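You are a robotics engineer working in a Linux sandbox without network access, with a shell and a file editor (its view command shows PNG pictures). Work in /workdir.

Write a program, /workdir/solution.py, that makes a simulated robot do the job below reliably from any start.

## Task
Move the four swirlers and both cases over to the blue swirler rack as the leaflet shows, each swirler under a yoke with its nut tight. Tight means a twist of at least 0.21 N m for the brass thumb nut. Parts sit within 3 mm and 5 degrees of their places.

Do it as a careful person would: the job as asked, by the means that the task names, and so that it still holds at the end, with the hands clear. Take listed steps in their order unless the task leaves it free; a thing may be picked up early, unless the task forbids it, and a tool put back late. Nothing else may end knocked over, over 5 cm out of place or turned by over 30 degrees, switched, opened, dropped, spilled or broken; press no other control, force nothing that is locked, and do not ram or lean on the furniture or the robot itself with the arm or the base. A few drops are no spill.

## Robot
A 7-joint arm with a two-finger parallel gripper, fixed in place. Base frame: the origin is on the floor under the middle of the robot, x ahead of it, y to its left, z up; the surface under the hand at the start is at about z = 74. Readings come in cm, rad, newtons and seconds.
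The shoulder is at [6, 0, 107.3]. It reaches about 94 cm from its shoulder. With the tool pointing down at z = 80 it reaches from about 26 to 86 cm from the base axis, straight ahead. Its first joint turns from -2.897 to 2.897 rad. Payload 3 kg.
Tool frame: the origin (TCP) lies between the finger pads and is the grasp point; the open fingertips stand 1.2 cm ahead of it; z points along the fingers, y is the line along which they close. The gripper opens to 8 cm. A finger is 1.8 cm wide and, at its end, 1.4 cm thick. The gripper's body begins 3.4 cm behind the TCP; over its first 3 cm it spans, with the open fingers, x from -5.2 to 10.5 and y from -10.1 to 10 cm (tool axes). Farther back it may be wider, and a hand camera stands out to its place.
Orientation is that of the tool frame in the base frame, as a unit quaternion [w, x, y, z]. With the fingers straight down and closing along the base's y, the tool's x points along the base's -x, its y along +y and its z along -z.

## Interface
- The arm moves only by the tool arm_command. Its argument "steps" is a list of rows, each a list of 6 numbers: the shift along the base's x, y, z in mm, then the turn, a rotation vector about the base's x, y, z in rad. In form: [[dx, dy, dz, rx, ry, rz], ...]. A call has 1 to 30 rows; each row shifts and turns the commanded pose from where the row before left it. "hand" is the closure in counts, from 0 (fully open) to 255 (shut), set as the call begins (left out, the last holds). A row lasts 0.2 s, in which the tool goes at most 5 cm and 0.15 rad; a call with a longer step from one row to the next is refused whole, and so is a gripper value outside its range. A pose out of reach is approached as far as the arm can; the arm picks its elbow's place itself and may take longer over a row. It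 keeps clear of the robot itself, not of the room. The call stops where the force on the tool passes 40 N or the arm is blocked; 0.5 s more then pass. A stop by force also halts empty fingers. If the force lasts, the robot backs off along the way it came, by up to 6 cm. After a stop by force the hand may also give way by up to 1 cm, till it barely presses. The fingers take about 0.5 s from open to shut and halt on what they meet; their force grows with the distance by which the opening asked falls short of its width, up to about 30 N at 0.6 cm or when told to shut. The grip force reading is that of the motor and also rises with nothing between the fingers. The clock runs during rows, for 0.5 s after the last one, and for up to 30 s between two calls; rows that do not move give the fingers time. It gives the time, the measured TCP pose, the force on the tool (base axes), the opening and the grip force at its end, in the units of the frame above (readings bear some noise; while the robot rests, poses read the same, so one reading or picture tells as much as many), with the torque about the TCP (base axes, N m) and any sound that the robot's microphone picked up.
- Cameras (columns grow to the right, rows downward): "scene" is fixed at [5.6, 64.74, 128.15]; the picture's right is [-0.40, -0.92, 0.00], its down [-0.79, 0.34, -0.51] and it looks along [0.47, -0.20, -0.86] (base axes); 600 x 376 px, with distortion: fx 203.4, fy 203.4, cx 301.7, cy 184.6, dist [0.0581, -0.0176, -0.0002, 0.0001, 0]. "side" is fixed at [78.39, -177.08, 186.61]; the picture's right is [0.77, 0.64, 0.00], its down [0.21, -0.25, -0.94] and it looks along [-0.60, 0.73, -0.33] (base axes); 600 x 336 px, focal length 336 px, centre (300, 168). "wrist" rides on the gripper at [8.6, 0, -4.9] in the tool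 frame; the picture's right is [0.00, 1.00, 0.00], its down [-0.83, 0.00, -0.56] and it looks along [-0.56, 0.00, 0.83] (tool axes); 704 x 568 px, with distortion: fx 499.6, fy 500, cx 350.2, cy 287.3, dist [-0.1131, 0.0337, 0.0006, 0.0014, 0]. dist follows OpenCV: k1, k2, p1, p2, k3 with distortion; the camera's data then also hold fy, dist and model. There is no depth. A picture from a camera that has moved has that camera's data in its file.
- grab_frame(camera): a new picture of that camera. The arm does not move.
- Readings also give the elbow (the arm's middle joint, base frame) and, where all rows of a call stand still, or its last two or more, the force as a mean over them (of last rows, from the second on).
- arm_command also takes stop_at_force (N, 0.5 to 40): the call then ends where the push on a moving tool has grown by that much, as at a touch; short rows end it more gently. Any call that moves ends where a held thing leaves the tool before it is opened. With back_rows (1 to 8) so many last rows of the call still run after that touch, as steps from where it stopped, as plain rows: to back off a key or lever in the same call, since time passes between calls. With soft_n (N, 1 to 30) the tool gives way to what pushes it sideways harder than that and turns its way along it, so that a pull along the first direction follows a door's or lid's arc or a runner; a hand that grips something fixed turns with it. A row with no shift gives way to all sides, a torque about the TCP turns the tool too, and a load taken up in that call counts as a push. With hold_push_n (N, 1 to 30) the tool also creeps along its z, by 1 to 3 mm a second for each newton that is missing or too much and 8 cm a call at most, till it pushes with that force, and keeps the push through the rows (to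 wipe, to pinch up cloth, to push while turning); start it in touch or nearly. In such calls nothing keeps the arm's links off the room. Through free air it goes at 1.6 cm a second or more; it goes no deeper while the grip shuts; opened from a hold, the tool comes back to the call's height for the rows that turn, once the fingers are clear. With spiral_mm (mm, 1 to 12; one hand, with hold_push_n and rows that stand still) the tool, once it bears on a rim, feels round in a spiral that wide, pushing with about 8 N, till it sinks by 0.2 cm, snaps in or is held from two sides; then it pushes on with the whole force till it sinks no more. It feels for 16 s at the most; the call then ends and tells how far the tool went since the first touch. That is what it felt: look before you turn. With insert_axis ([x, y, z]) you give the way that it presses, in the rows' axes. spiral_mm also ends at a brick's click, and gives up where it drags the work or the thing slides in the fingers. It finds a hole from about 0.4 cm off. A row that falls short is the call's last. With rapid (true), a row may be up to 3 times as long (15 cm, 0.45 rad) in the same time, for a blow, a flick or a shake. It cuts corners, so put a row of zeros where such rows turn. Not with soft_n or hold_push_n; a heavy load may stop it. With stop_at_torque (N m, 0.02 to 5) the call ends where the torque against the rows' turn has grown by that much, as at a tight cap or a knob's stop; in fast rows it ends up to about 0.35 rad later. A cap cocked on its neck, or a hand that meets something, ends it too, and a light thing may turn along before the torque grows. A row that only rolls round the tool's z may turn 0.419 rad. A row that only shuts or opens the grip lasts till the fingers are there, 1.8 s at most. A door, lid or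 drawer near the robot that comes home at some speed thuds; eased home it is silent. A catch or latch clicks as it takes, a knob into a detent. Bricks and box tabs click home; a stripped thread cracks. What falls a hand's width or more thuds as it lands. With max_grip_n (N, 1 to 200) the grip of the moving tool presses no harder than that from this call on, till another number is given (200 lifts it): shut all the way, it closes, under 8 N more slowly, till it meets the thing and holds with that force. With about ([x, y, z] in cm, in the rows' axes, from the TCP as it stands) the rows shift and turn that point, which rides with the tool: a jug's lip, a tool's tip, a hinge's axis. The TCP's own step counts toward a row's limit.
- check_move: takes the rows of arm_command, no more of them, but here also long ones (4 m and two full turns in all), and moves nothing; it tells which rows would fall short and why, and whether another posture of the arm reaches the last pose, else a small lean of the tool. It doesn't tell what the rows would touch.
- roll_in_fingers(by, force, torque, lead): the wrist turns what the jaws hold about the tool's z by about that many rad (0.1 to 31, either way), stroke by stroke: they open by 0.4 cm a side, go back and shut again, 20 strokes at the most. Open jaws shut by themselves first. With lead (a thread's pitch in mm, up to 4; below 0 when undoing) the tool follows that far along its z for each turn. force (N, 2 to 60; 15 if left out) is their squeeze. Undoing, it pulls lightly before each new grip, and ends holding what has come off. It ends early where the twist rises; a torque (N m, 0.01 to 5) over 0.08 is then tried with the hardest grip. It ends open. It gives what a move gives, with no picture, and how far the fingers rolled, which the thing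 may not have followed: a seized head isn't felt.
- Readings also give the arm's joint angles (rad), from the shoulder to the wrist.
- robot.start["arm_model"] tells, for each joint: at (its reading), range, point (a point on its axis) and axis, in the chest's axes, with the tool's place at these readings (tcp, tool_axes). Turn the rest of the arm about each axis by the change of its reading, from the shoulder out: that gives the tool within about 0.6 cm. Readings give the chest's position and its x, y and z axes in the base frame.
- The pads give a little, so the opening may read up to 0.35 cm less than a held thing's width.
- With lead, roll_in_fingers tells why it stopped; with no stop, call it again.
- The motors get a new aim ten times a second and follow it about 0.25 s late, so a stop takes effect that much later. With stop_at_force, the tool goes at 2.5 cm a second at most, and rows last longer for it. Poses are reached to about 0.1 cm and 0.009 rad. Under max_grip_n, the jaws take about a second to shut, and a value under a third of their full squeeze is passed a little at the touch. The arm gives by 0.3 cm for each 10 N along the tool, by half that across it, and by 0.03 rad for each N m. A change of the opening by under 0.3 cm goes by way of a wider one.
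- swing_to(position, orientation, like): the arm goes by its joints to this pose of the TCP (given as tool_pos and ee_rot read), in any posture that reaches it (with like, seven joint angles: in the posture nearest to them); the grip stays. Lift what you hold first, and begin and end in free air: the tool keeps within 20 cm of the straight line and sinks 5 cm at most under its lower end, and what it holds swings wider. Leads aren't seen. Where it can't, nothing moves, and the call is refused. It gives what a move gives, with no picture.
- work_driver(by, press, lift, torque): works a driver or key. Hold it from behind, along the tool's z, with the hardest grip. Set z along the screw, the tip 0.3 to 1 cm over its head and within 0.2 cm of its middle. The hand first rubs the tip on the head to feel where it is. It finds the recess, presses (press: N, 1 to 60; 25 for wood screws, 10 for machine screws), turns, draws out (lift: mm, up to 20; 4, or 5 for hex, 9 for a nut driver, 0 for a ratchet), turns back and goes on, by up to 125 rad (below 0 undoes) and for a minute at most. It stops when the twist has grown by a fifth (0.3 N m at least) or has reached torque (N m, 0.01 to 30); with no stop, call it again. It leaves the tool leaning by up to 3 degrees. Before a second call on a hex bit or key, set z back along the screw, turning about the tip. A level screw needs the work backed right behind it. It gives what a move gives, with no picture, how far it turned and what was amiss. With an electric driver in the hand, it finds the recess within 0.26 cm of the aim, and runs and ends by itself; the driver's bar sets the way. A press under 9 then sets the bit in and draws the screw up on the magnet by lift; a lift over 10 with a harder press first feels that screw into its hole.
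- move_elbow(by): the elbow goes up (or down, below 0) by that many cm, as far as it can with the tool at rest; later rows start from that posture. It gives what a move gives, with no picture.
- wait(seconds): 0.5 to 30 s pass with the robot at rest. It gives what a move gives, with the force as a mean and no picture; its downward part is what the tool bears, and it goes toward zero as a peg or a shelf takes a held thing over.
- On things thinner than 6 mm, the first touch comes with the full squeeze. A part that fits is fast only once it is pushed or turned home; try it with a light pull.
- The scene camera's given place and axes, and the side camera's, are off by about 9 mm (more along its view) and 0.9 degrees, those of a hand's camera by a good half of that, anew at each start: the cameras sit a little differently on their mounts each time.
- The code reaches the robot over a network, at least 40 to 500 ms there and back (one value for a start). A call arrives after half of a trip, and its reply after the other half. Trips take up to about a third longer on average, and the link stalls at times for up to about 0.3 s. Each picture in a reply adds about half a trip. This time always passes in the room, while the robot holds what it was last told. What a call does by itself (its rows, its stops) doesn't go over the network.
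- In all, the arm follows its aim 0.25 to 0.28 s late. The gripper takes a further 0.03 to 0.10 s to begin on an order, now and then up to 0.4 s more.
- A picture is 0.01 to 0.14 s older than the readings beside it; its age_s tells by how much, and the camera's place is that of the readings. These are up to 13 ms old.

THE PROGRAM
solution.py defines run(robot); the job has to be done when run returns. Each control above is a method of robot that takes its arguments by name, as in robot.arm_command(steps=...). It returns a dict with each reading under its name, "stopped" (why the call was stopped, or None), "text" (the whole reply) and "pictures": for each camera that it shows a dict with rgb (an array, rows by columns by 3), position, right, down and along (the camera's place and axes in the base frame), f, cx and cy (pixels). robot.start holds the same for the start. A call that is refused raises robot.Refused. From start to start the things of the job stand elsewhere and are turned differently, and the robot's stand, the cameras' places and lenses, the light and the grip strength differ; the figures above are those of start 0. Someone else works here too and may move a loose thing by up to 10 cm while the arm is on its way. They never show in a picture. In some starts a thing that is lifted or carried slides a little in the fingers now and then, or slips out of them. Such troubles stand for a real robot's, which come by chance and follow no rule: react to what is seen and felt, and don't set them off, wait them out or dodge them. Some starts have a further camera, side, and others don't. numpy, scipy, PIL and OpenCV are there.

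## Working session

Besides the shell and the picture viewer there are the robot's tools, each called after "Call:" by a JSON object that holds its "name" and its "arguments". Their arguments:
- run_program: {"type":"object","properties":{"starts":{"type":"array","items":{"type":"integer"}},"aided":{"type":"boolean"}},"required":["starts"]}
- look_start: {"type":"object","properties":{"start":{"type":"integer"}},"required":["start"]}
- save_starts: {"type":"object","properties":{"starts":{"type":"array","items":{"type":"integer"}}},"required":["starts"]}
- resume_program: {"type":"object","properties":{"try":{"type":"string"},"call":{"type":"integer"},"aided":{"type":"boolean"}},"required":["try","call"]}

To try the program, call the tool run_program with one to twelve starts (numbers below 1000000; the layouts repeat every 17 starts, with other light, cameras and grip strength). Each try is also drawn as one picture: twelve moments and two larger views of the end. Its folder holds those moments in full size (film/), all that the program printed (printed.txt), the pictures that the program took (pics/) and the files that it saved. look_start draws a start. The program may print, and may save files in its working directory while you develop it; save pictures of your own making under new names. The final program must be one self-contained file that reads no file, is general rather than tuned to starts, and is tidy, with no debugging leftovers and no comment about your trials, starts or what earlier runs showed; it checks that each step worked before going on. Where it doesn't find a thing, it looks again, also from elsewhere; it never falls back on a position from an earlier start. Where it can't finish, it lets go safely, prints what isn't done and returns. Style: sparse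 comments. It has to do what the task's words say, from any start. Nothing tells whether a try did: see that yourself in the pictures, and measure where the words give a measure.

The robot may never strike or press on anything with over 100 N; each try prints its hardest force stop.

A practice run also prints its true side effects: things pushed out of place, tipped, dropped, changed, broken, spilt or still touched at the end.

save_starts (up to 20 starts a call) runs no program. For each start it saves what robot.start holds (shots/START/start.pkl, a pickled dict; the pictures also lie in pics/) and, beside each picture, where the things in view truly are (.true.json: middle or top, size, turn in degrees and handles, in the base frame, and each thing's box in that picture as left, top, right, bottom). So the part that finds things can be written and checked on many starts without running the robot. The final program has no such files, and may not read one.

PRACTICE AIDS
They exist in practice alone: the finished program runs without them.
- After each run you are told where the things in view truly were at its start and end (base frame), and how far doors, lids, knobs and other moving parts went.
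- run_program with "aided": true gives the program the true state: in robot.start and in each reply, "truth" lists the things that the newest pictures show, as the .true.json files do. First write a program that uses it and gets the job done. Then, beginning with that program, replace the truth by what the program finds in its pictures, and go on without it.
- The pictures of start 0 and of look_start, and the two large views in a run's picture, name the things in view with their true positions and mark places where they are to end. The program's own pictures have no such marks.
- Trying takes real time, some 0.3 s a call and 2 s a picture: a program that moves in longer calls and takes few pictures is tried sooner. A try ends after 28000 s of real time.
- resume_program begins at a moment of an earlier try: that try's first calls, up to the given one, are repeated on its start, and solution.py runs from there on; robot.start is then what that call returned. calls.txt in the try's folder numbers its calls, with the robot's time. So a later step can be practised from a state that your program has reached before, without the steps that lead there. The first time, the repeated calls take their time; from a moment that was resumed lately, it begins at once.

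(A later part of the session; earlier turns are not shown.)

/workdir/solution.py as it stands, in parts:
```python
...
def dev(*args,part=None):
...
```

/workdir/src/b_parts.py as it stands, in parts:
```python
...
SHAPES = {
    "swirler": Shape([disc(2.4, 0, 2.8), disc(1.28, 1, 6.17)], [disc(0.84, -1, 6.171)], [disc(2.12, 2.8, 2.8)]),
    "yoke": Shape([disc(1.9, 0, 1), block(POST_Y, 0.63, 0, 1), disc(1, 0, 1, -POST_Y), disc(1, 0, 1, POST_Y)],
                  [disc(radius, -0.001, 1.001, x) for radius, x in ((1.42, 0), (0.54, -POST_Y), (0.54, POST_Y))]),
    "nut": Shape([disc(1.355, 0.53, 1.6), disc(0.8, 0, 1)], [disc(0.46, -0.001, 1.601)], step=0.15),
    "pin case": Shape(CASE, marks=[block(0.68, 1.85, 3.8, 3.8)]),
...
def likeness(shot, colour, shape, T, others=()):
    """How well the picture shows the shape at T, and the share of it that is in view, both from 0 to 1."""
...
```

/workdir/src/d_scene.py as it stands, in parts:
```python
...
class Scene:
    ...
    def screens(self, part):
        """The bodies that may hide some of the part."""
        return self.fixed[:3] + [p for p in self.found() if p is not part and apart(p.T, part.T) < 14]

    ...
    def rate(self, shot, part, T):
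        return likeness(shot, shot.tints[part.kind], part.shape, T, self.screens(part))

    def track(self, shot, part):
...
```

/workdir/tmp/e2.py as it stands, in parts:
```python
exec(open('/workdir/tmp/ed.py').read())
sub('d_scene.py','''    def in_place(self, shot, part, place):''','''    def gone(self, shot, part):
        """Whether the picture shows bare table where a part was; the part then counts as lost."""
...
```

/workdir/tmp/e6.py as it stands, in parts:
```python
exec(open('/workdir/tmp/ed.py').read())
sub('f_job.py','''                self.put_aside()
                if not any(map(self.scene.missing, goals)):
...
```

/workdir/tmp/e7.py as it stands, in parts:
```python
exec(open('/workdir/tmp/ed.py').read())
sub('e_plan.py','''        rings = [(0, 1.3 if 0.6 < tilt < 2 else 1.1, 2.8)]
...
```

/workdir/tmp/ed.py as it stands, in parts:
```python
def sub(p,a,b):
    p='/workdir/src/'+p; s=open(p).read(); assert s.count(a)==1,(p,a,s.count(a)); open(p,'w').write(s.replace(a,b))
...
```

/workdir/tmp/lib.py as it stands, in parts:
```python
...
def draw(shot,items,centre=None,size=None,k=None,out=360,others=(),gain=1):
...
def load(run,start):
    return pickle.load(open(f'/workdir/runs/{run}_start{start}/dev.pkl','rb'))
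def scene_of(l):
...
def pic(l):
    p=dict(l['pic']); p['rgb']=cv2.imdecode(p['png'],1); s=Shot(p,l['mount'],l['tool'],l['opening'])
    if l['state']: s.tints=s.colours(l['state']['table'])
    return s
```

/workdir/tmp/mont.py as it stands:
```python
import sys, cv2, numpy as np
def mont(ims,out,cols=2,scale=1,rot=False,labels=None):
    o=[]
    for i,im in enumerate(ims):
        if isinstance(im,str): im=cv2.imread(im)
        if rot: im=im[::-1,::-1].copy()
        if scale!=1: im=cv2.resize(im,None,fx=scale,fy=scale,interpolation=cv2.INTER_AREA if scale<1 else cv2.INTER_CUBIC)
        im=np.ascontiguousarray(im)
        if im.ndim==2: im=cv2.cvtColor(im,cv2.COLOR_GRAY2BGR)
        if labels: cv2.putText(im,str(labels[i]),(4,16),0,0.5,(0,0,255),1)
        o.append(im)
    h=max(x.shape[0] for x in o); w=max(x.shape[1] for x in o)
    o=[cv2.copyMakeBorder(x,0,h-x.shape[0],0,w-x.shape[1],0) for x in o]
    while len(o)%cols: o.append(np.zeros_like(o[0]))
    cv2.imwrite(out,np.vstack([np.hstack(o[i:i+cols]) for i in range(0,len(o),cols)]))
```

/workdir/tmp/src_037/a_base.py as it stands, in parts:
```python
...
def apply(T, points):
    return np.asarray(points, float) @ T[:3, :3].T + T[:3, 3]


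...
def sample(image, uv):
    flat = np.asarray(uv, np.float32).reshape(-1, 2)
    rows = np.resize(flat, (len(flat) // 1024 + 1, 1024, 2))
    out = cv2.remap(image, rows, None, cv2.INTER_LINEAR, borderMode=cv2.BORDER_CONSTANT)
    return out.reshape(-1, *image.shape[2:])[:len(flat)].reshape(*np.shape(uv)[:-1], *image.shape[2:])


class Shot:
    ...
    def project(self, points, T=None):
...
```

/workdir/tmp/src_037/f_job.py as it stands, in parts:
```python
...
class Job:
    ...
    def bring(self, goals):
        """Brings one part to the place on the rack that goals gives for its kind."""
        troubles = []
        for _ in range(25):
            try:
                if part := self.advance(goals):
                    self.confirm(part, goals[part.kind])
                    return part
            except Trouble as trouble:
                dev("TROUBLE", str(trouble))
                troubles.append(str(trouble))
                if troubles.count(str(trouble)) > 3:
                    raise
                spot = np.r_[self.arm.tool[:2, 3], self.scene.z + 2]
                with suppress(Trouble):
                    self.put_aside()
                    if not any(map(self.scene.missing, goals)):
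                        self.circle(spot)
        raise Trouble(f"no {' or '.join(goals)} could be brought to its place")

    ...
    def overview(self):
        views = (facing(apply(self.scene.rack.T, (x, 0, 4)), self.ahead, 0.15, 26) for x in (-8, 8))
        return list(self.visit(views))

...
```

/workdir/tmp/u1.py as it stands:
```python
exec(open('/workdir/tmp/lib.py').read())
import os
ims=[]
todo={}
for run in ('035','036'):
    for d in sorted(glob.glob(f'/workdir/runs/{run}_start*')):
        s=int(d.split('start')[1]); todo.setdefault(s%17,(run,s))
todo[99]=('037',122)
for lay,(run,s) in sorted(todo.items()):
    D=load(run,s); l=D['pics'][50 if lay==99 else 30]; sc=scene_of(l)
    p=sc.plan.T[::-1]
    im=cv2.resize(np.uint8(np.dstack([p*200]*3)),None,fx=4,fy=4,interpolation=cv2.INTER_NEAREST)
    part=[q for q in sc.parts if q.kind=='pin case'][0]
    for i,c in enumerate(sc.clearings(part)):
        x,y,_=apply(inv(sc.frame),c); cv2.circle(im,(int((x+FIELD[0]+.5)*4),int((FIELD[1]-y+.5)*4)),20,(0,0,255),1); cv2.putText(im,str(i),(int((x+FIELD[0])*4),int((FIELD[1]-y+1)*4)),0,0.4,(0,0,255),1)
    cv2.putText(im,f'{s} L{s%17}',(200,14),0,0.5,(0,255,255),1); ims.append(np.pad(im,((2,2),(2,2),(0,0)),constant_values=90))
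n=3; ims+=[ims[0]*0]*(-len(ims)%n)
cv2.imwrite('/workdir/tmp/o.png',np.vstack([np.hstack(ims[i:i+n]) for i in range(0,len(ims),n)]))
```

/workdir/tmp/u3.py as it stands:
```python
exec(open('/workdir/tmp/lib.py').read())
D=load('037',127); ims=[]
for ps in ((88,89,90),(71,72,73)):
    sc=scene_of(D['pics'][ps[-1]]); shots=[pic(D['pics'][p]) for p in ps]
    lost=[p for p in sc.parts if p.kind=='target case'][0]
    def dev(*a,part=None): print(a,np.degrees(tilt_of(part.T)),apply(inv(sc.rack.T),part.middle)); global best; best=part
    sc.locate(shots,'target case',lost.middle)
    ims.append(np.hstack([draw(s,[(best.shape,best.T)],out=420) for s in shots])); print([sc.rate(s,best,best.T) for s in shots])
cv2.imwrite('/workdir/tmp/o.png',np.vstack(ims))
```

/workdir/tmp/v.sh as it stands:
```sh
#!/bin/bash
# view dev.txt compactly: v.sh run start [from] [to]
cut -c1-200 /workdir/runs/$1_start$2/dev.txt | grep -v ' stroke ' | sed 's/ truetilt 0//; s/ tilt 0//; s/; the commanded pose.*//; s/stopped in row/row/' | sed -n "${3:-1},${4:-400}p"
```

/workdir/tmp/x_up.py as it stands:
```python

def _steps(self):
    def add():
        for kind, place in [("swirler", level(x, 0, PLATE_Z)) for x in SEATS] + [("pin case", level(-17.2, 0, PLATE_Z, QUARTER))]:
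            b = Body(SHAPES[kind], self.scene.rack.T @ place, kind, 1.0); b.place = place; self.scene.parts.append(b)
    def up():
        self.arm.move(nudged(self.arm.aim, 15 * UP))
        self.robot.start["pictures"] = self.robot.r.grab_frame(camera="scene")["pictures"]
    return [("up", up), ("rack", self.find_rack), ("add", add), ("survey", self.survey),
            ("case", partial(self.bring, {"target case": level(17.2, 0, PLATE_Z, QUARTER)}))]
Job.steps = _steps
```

Call:
{"name": "resume_program", "arguments": {"try": "037_start127", "call": 326, "aided": true}}

```text
start 127: the program ran to its end; ended at 834 s after 103 calls; force stops 0; side effects: none; picture: runs/038_start127/film.png
truly, at the start (base frame, cm): small swirler middle [19.0, 70.8, 77.1], turned -81.0 degrees; neck yoke middle [10.1, 45.8, 74.5], turned -136.0 degrees; small swirler middle [8.1, 75.4, 77.1], turned -7.0 degrees; neck yoke middle [17.3, 49.2, 74.5], turned 60.0 degrees; small swirler middle [5.3, 65.0, 77.1], turned -159.0 degrees; neck yoke middle [28.8, 37.4, 74.5], turned -115.0 degrees; small swirler middle [24.8, 82.5, 77.1], turned -106.0 degrees; neck yoke middle [39.7, 24.3, 74.5], turned 36.0 degrees; pin case middle [57.2, 21.0, 75.9], turned -32.0 degrees; target case middle [64.5, 31.8, 75.9], turned -65.0 degrees; brass thumb nut middle [71.3, 40.3, 74.8], turned 163.0 degrees; brass thumb nut middle [56.7, 33.7, 74.8], turned 143.0 degrees; brass thumb nut middle [47.8, 25.7, 74.8], turned -10.0 degrees; brass thumb nut middle [50.0, 12.8, 74.8], turned 101.0 degrees; blue swirler rack middle [35.4, 49.2, 77.4], turned -45.0 degrees
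truly, at the end (base frame, cm): small swirler middle [37.8, 46.8, 78.6], turned -103.0 degrees; neck yoke middle [10.1, 45.8, 74.5], turned -136.0 degrees; small swirler middle [33.0, 51.6, 78.6], turned -30.0 degrees; neck yoke middle [17.3, 49.2, 74.5], turned 60.0 degrees; small swirler middle [42.6, 42.0, 78.6], turned 164.0 degrees; neck yoke middle [28.8, 37.4, 74.5], turned -115.0 degrees; small swirler middle [28.1, 56.4, 78.6], turned -86.0 degrees; neck yoke middle [39.7, 24.3, 74.5], turned 36.0 degrees; pin case middle [23.2, 61.3, 77.4], turned -45.0 degrees; target case middle [56.4, 20.3, 77.5], turned 111.0 degrees; brass thumb nut middle [71.3, 40.3, 74.8], turned 163.0 degrees; brass thumb nut middle [56.7, 33.7, 74.8], turned 143.0 degrees; brass thumb nut middle [47.8, 25.7, 74.8], turned -10.0 degrees; brass thumb nut middle [50.0, 12.8, 74.8], turned 101.0 degrees; blue swirler rack middle [35.4, 49.2, 77.4], turned -45.0 degrees; leaflet middle [49.4, 63.3, 91.3], turned -45.0 degrees
Stopped: the target case or a part beside it is not where it was. Not done: case.
```

```bash
cd /workdir && tmp/v.sh 038 127 1 60 | cut -c1-170
```

```text
664s c31 p11 plan 7.20 [55.80 0.46 75.85 0.60 -0.00 -0.30] 4.40 | target case [31.52 -1.19 1.88] tilt 180
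694s c34 p12 spot 1.00 0.86 0.21 | target case [31.52 -1.00 1.88] tilt 180 err [0.17 0.18 -0.01] truetilt 180 dyaw 29.0
698s c37 p13 spot 1.00 0.61 0.17 | target case [31.36 -1.02 1.88] tilt 180 err [0.05 0.28 -0.01] truetilt 180 dyaw 29.0
706s c39 p13 closed 4.35 44.30 [-1.00 0.30 0.40]
706s c40 p14 gauge 0.03 0.18 | target case [31.27 -0.94 1.90] tilt 179 err [0.14 0.30 0.02] truetilt 180 dyaw -2.9
711s c43 p15 gauge 0.96 0.19 | target case [34.87 -6.27 5.44] tilt 109 err [0.00 0.09 -0.24] truetilt 111 dyaw -0.4
716s c45 p15 lowered -0.22 [-0.08 -0.07] [0.30 0.00 -0.70]
733s c57 p18 locate 3 0.64 | target case [35.35 -5.49 3.52] tilt 90 err [0.09 0.00 0.04] truetilt 90 dyaw -0.9
733s c58 p18 plan 3.98 [54.01 0.38 79.33 -0.02 0.01 -0.30] 4.40 | target case [35.35 -5.49 3.52] tilt 90
748s c61 p19 spot 1.00 0.00 0.00 | target case [35.35 -5.49 3.52] tilt 90 err [0.09 0.00 0.04] truetilt 90 dyaw -0.9
748s c61 p19 TROUBLE the target case or a part beside it is not where it was
760s c70 p22 locate 3 0.63 | target case [35.35 -5.50 3.54] tilt 90 err [0.09 -0.01 0.05] truetilt 90 dyaw -0.4
760s c71 p22 plan 3.98 [54.00 0.38 79.34 -0.02 0.01 -0.30] 4.40 | target case [35.35 -5.50 3.54] tilt 90
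775s c74 p23 spot 1.00 0.00 0.00 | target case [35.35 -5.50 3.54] tilt 90 err [0.09 -0.01 0.05] truetilt 90 dyaw -0.4
775s c74 p23 TROUBLE the target case or a part beside it is not where it was
787s c83 p26 locate 3 0.64 | target case [35.34 -5.49 3.53] tilt 90 err [0.09 0.01 0.05] truetilt 90 dyaw -0.8
787s c84 p26 plan 3.98 [54.00 0.38 79.33 -0.02 0.01 -0.30] 4.40 | target case [35.34 -5.49 3.53] tilt 90
802s c87 p27 spot 1.00 0.00 0.00 | target case [35.34 -5.49 3.53] tilt 90 err [0.09 0.01 0.05] truetilt 90 dyaw -0.8
802s c87 p27 TROUBLE the target case or a part beside it is not where it was
815s c96 p30 locate 3 0.66 | target case [35.34 -5.49 3.53] tilt 90 err [0.09 0.01 0.05] truetilt 90 dyaw -0.5
815s c97 p30 plan 3.98 [54.00 0.38 79.34 -0.02 0.01 -0.30] 4.40 | target case [35.34 -5.49 3.53] tilt 90
829s c100 p31 spot 1.00 0.00 0.00 | target case [35.34 -5.49 3.53] tilt 90 err [0.09 0.01 0.05] truetilt 90 dyaw -0.5
829s c100 p31 TROUBLE the target case or a part beside it is not where it was
```

```bash
cd /workdir && export OMP_NUM_THREADS=1 OPENBLAS_NUM_THREADS=1 && cat > tmp/u4.py <<'E'
exec(open('/workdir/tmp/lib.py').read())
D=load('038',127); ims=[]
for name,p,kind,T in D['events']:
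    if p in (13,14,19) and name in('spot','gauge'):
        l=D['pics'][p]; s=pic(l); sc=scene_of(l); sh=SHAPES[kind]
        c=sample(s.rgb,s.project(apply(T,sh.inside))); r=np.median(c,axis=0)/sc.table
        print(p,name,likeness(s,s.tints[kind],sh,T),likeness(s,s.tints[kind]*0+1,sh,T),np.median(c,axis=0),sc.table,r,r/r[0])
        t=s.rgb[s.tints['table']>0]; r=np.median(t,axis=0)/sc.table; print('  table',r,r/r[0])
        a=draw(s,[(sh,T)],out=420,size=16); s.rgb=s.rgb*(0.5+0.5*s.tints[kind][...,None]*[0,1,0]); ims.append(np.vstack([a,draw(s,[(sh,T)],out=420,size=16)]))
cv2.imwrite('/workdir/tmp/o.png',np.hstack(ims))
E
python3 tmp/u4.py
```

```text
13 spot (np.float64(0.6111559137276241), np.float64(1.0)) (np.float64(0.6557142857142858), np.float64(1.0)) [130.572 126.631 120.413] [156.039 150.109 137.486] [0.837 0.844 0.876] [1.    1.008 1.047]
  table [0.865 0.859 0.829] [1.    0.993 0.958]
14 gauge (np.float64(0.03347962422089444), np.float64(0.2647058823529412)) (np.float64(0.9722222222222222), np.float64(0.2647058823529412)) [116.556 112.062 103.824] [156.039 150.109 137.486] [0.747 0.747 0.755] [1.    0.999 1.011]
  table [0.75  0.733 0.713] [1.    0.977 0.951]
19 spot (np.float64(0.37915850892388747), np.float64(1.0)) (np.float64(0.754601226993865), np.float64(1.0)) [147.558 142.637 132.   ] [156.039 150.109 137.486] [0.946 0.95  0.96 ] [1.    1.005 1.015]
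  table [1.019 1.013 0.996] [1.    0.994 0.978]
```

View /workdir/tmp/o.png

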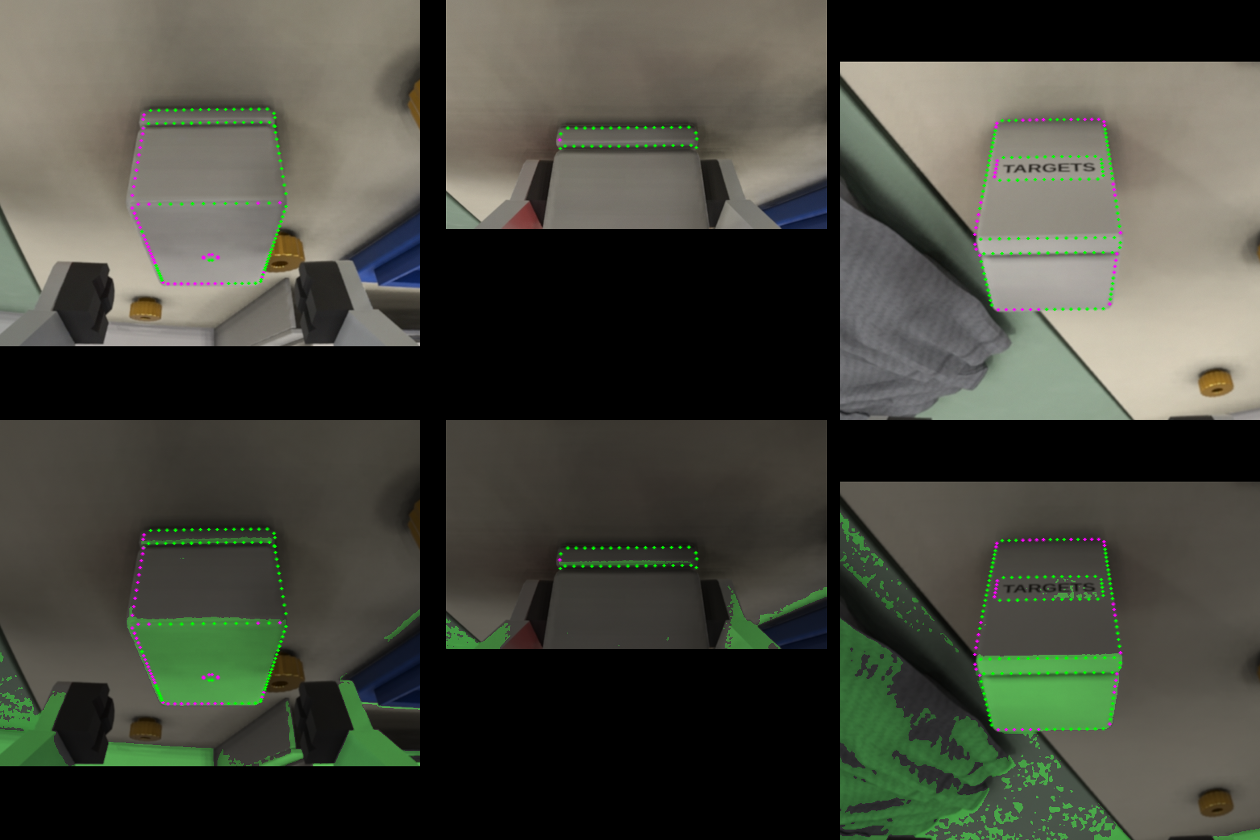

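```bash
cd /workdir && export OMP_NUM_THREADS=1 OPENBLAS_NUM_THREADS=1 && cat > tmp/e.py <<'E'
exec(open('/workdir/tmp/ed.py').read())
sub('d_scene.py','''        return likeness(shot, shot.tints[part.kind], part.shape, T, self.screens(part))
''','''        # The white case's sides take on the table's colour, so its top counts for more.
        colour = shot.tints[part.kind] * (2.5 if part.kind == "target case" else 1)
        return likeness(shot, colour, part.shape, T, self.screens(part))
''')
E
python3 tmp/e.py; python3 tmp/u3.py; ./build.sh tmp/x_up.py
```

```text
('locate', 3, np.float64(0.6895921480337839)) 179.10355189330187 [31.453 -1.227  1.937]
[(np.float64(0.6808803301237965), np.float64(1.0)), (np.float64(0.7537569772434523), np.float64(0.7279411764705882)), (np.float64(0.651595744680851), np.float64(1.0))]
('locate', 3, np.float64(0.6879660730952111)) 90.59951897125767 [24.526 -1.193  2.26 ]
[(np.float64(0.731408915902828), np.float64(1.0)), (np.float64(0.7106481481481481), np.float64(1.0)), (np.float64(0.621841155234657), np.float64(1.0))]
1933 solution.py
```

Call:
{"name": "resume_program", "arguments": {"try": "037_start127", "call": 326, "aided": true}}

```text
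start 127: the program ran to its end; ended at 857 s after 120 calls; force stops 0; side effects: none; picture: runs/039_start127/film.png
truly, at the start (base frame, cm): small swirler middle [19.0, 70.8, 77.1], turned -81.0 degrees; neck yoke middle [10.1, 45.8, 74.5], turned -136.0 degrees; small swirler middle [8.1, 75.4, 77.1], turned -7.0 degrees; neck yoke middle [17.3, 49.2, 74.5], turned 60.0 degrees; small swirler middle [5.3, 65.0, 77.1], turned -159.0 degrees; neck yoke middle [28.8, 37.4, 74.5], turned -115.0 degrees; small swirler middle [24.8, 82.5, 77.1], turned -106.0 degrees; neck yoke middle [39.7, 24.3, 74.5], turned 36.0 degrees; pin case middle [57.2, 21.0, 75.9], turned -32.0 degrees; target case middle [64.5, 31.8, 75.9], turned -65.0 degrees; brass thumb nut middle [71.3, 40.3, 74.8], turned 163.0 degrees; brass thumb nut middle [56.7, 33.7, 74.8], turned 143.0 degrees; brass thumb nut middle [47.8, 25.7, 74.8], turned -10.0 degrees; brass thumb nut middle [50.0, 12.8, 74.8], turned 101.0 degrees; blue swirler rack middle [35.4, 49.2, 77.4], turned -45.0 degrees
truly, at the end (base frame, cm): small swirler middle [37.8, 46.8, 78.6], turned -103.0 degrees; neck yoke middle [10.1, 45.8, 74.5], turned -136.0 degrees; small swirler middle [33.0, 51.6, 78.6], turned -30.0 degrees; neck yoke middle [17.3, 49.2, 74.5], turned 60.0 degrees; small swirler middle [42.6, 42.0, 78.6], turned 164.0 degrees; neck yoke middle [28.8, 37.4, 74.5], turned -115.0 degrees; small swirler middle [28.1, 56.4, 78.6], turned -86.0 degrees; neck yoke middle [39.7, 24.3, 74.5], turned 36.0 degrees; pin case middle [23.2, 61.3, 77.4], turned -45.0 degrees; target case middle [47.5, 37.0, 77.4], turned -45.0 degrees; brass thumb nut middle [71.3, 40.3, 74.8], turned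 163.0 degrees; brass thumb nut middle [56.7, 33.7, 74.8], turned 143.0 degrees; brass thumb nut middle [47.8, 25.7, 74.8], turned -10.0 degrees; brass thumb nut middle [50.0, 12.8, 74.8], turned 101.0 degrees; blue swirler rack middle [35.4, 49.2, 77.4], turned -45.0 degrees; leaflet middle [49.4, 63.3, 91.3], turned -45.0 degrees
All parts are in their places and the nuts are tight.
```

```bash
cd /workdir && tmp/v.sh 039 127 1 60 | cut -c1-150
```

```text
692s c33 p12 seek target case 1
697s c36 p13 seek target case 1
702s c39 p14 seek target case 1
707s c42 p15 seek target case 0
707s c43 p15 plan 7.20 [55.85 0.46 75.86 0.62 -0.00 -0.30] 4.40 | target case [31.55 -1.20 1.88] tilt 180
717s c46 p16 spot 1.00 0.73 0.26 | target case [31.41 -1.05 1.88] tilt 180 err [0.08 0.22 -0.00] truetilt 180 dyaw -61.0
721s c49 p17 spot 1.00 0.68 0.26 | target case [31.45 -1.02 1.88] tilt 180 err [0.13 0.21 -0.00] truetilt 180 dyaw -61.0
729s c51 p17 closed 4.37 44.10 [-0.70 -0.20 0.20]
729s c52 p18 gauge 0.94 0.18 | target case [31.38 -0.95 1.90] tilt 179 err [0.14 0.21 0.02] truetilt 180 dyaw 20.5
734s c55 p19 gauge 0.96 0.10 | target case [36.02 -5.06 5.50] tilt 110 err [0.10 0.03 -0.18] truetilt 111 dyaw 0.7
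740s c57 p19 lowered -0.33 [0.14 -0.05] [-0.10 0.20 0.20]
757s c69 p22 locate 3 0.77 | target case [36.43 -4.30 3.54] tilt 90 err [0.13 -0.03 0.07] truetilt 90 dyaw -0.7
757s c70 p22 plan 3.98 [55.55 0.37 79.35 -0.01 0.00 -0.30] 4.40 | target case [36.43 -4.30 3.54] tilt 90
771s c73 p23 spot 1.00 0.84 0.04 | target case [36.39 -4.30 3.54] tilt 90 err [0.11 -0.00 0.07] truetilt 90 dyaw -0.5
775s c76 p24 spot 1.00 0.87 0.02 | target case [36.39 -4.29 3.54] tilt 90 err [0.11 0.00 0.07] truetilt 90 dyaw -0.7
782s c78 p24 closed 4.37 44.30 [-0.30 0.20 0.00]
782s c79 p25 gauge 0.47 0.09 | target case [36.41 -4.30 3.53] tilt 89 err [0.12 0.08 0.05] truetilt 90 dyaw -0.0
787s c82 p26 gauge 0.91 0.13 | target case [35.92 -5.01 4.28] tilt 21 err [0.07 0.03 -0.10] truetilt 21 dyaw 0.3
793s c84 p26 lowered -0.08 [-0.03 -0.08] [0.80 -0.50 0.60]
810s c96 p29 locate 3 0.85 | target case [35.71 -6.03 1.88] err [0.10 0.05 -0.00] dyaw -0.4
810s c97 p29 plan 1.10 [54.10 0.37 77.62 1.51 0.00 -0.00] 7 | target case [35.71 -6.03 1.88]
820s c100 p30 spot 1.00 0.83 0.06 | target case [35.71 -6.08 1.88] err [0.06 0.03 -0.00] dyaw -0.1
823s c103 p31 spot 1.00 0.83 0.09 | target case [35.69 -6.06 1.88] err [0.06 0.05 -0.00] dyaw 0.9
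830s c105 p31 closed 6.96 43.70 [-0.10 -0.90 -0.30]
830s c106 p32 gauge 0.97 0.14 | target case [35.67 -6.00 1.91] tilt 1 err [-0.01 0.01 0.03] dyaw 0.1
838s c109 p33 gauge 0.89 0.13 | target case [17.15 0.14 5.15] tilt 1 err [0.07 0.06 0.07] dyaw -0.2
844s c111 p33 lowered 0.06 [0.02 0.03] [-0.50 -0.30 -0.10]
853s c117 p34 confirm 0.95 0.05 | target case [17.18 0.05 3.38] err [0.12 0.07 -0.00] dyaw -0.4
```

```bash
cd /workdir && export OMP_NUM_THREADS=1 OPENBLAS_NUM_THREADS=1 && cat > tmp/e.py <<'E'
exec(open('/workdir/tmp/ed.py').read())
sub('f_job.py','''                if troubles.count(str(trouble)) > 3:
                    raise
''','''                if troubles.count(str(trouble)) > 4:
                    raise
                print(f"Trying the {' or '.join(goals)} again: {trouble}.")
''')
sub('f_job.py','''            dev("TROUBLE", str(trouble))
            self.overview()
''','''            dev("TROUBLE", str(trouble))
            print(f"Tightening the nut again: {trouble}.")
            self.overview()
''')
E
python3 tmp/e.py; python3 tmp/u1.py; ./build.sh final; grep -c 'dev\b' solution.py; awk 'length>120' solution.py; python3 -c "import solution"; python3 -m pyflakes solution.py 2>&1 | head; grep -n '#' solution.py | grep -v -- '-----' ; grep -n 'open(\|truth\|pickle\|sleep' solution.py
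python3 - <<'E'
import ast,re,collections
s=open('/workdir/solution.py').read(); t=ast.parse(s)
names=[n.name for n in ast.walk(t) if isinstance(n,(ast.FunctionDef,ast.ClassDef))]+[x.id for n in t.body if isinstance(n,ast.Assign) for tg in n.targets for x in ast.walk(tg) if isinstance(x,ast.Name)]
print([n for n in names if len(re.findall(r'\b'+n+r'\b',s))<2])
E
```

```text
1858 solution.py
0
python3.13: No module named pyflakes
17:# The rack's frame lies on the table: x runs from the red pocket to the white one, y to the studs.
445:# The riser under the leaflet and the wall behind it, in the rack's frame.
453:# The word on each case, with its width and height in steps of 0.03 cm.
791:# How freely a held part may have shifted and turned, in the tool's axes.
866:        # The white case's sides take on the table's colour, so its top counts for more.
1396:# How far each part travels from first meeting its seat until it is home.
1398:# Views of the rack: x of the point looked at, yaw, lean, distance. Views of the table: x, y, lean.
1402:# Views round a spot: yaw, lean.
1404:# The hand's swing to either side on a nut, and the twists to try on it in N m, all over the 0.21 asked for.
[]
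```

View /workdir/tmp/o.png

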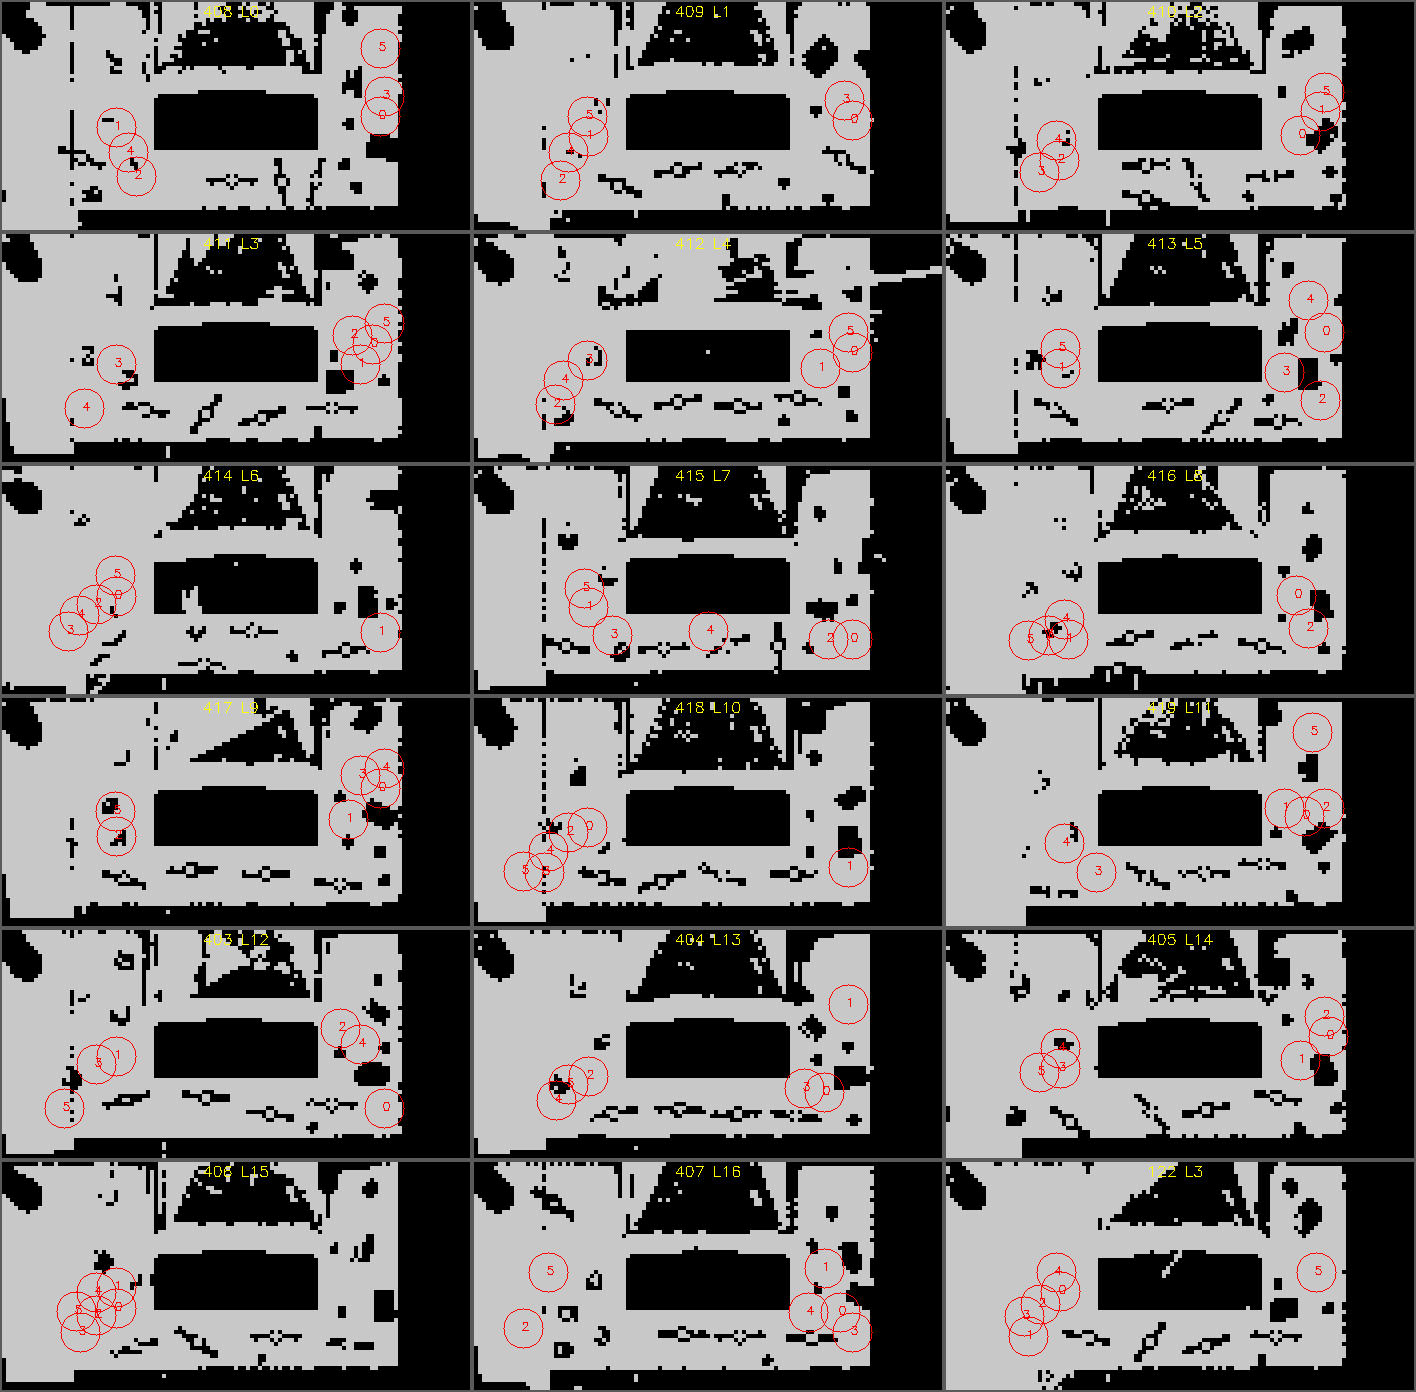

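```bash
cd /workdir && cp solution.py tmp/final_040.py && cp -r src tmp/src_040
```

```text
(no output)
```

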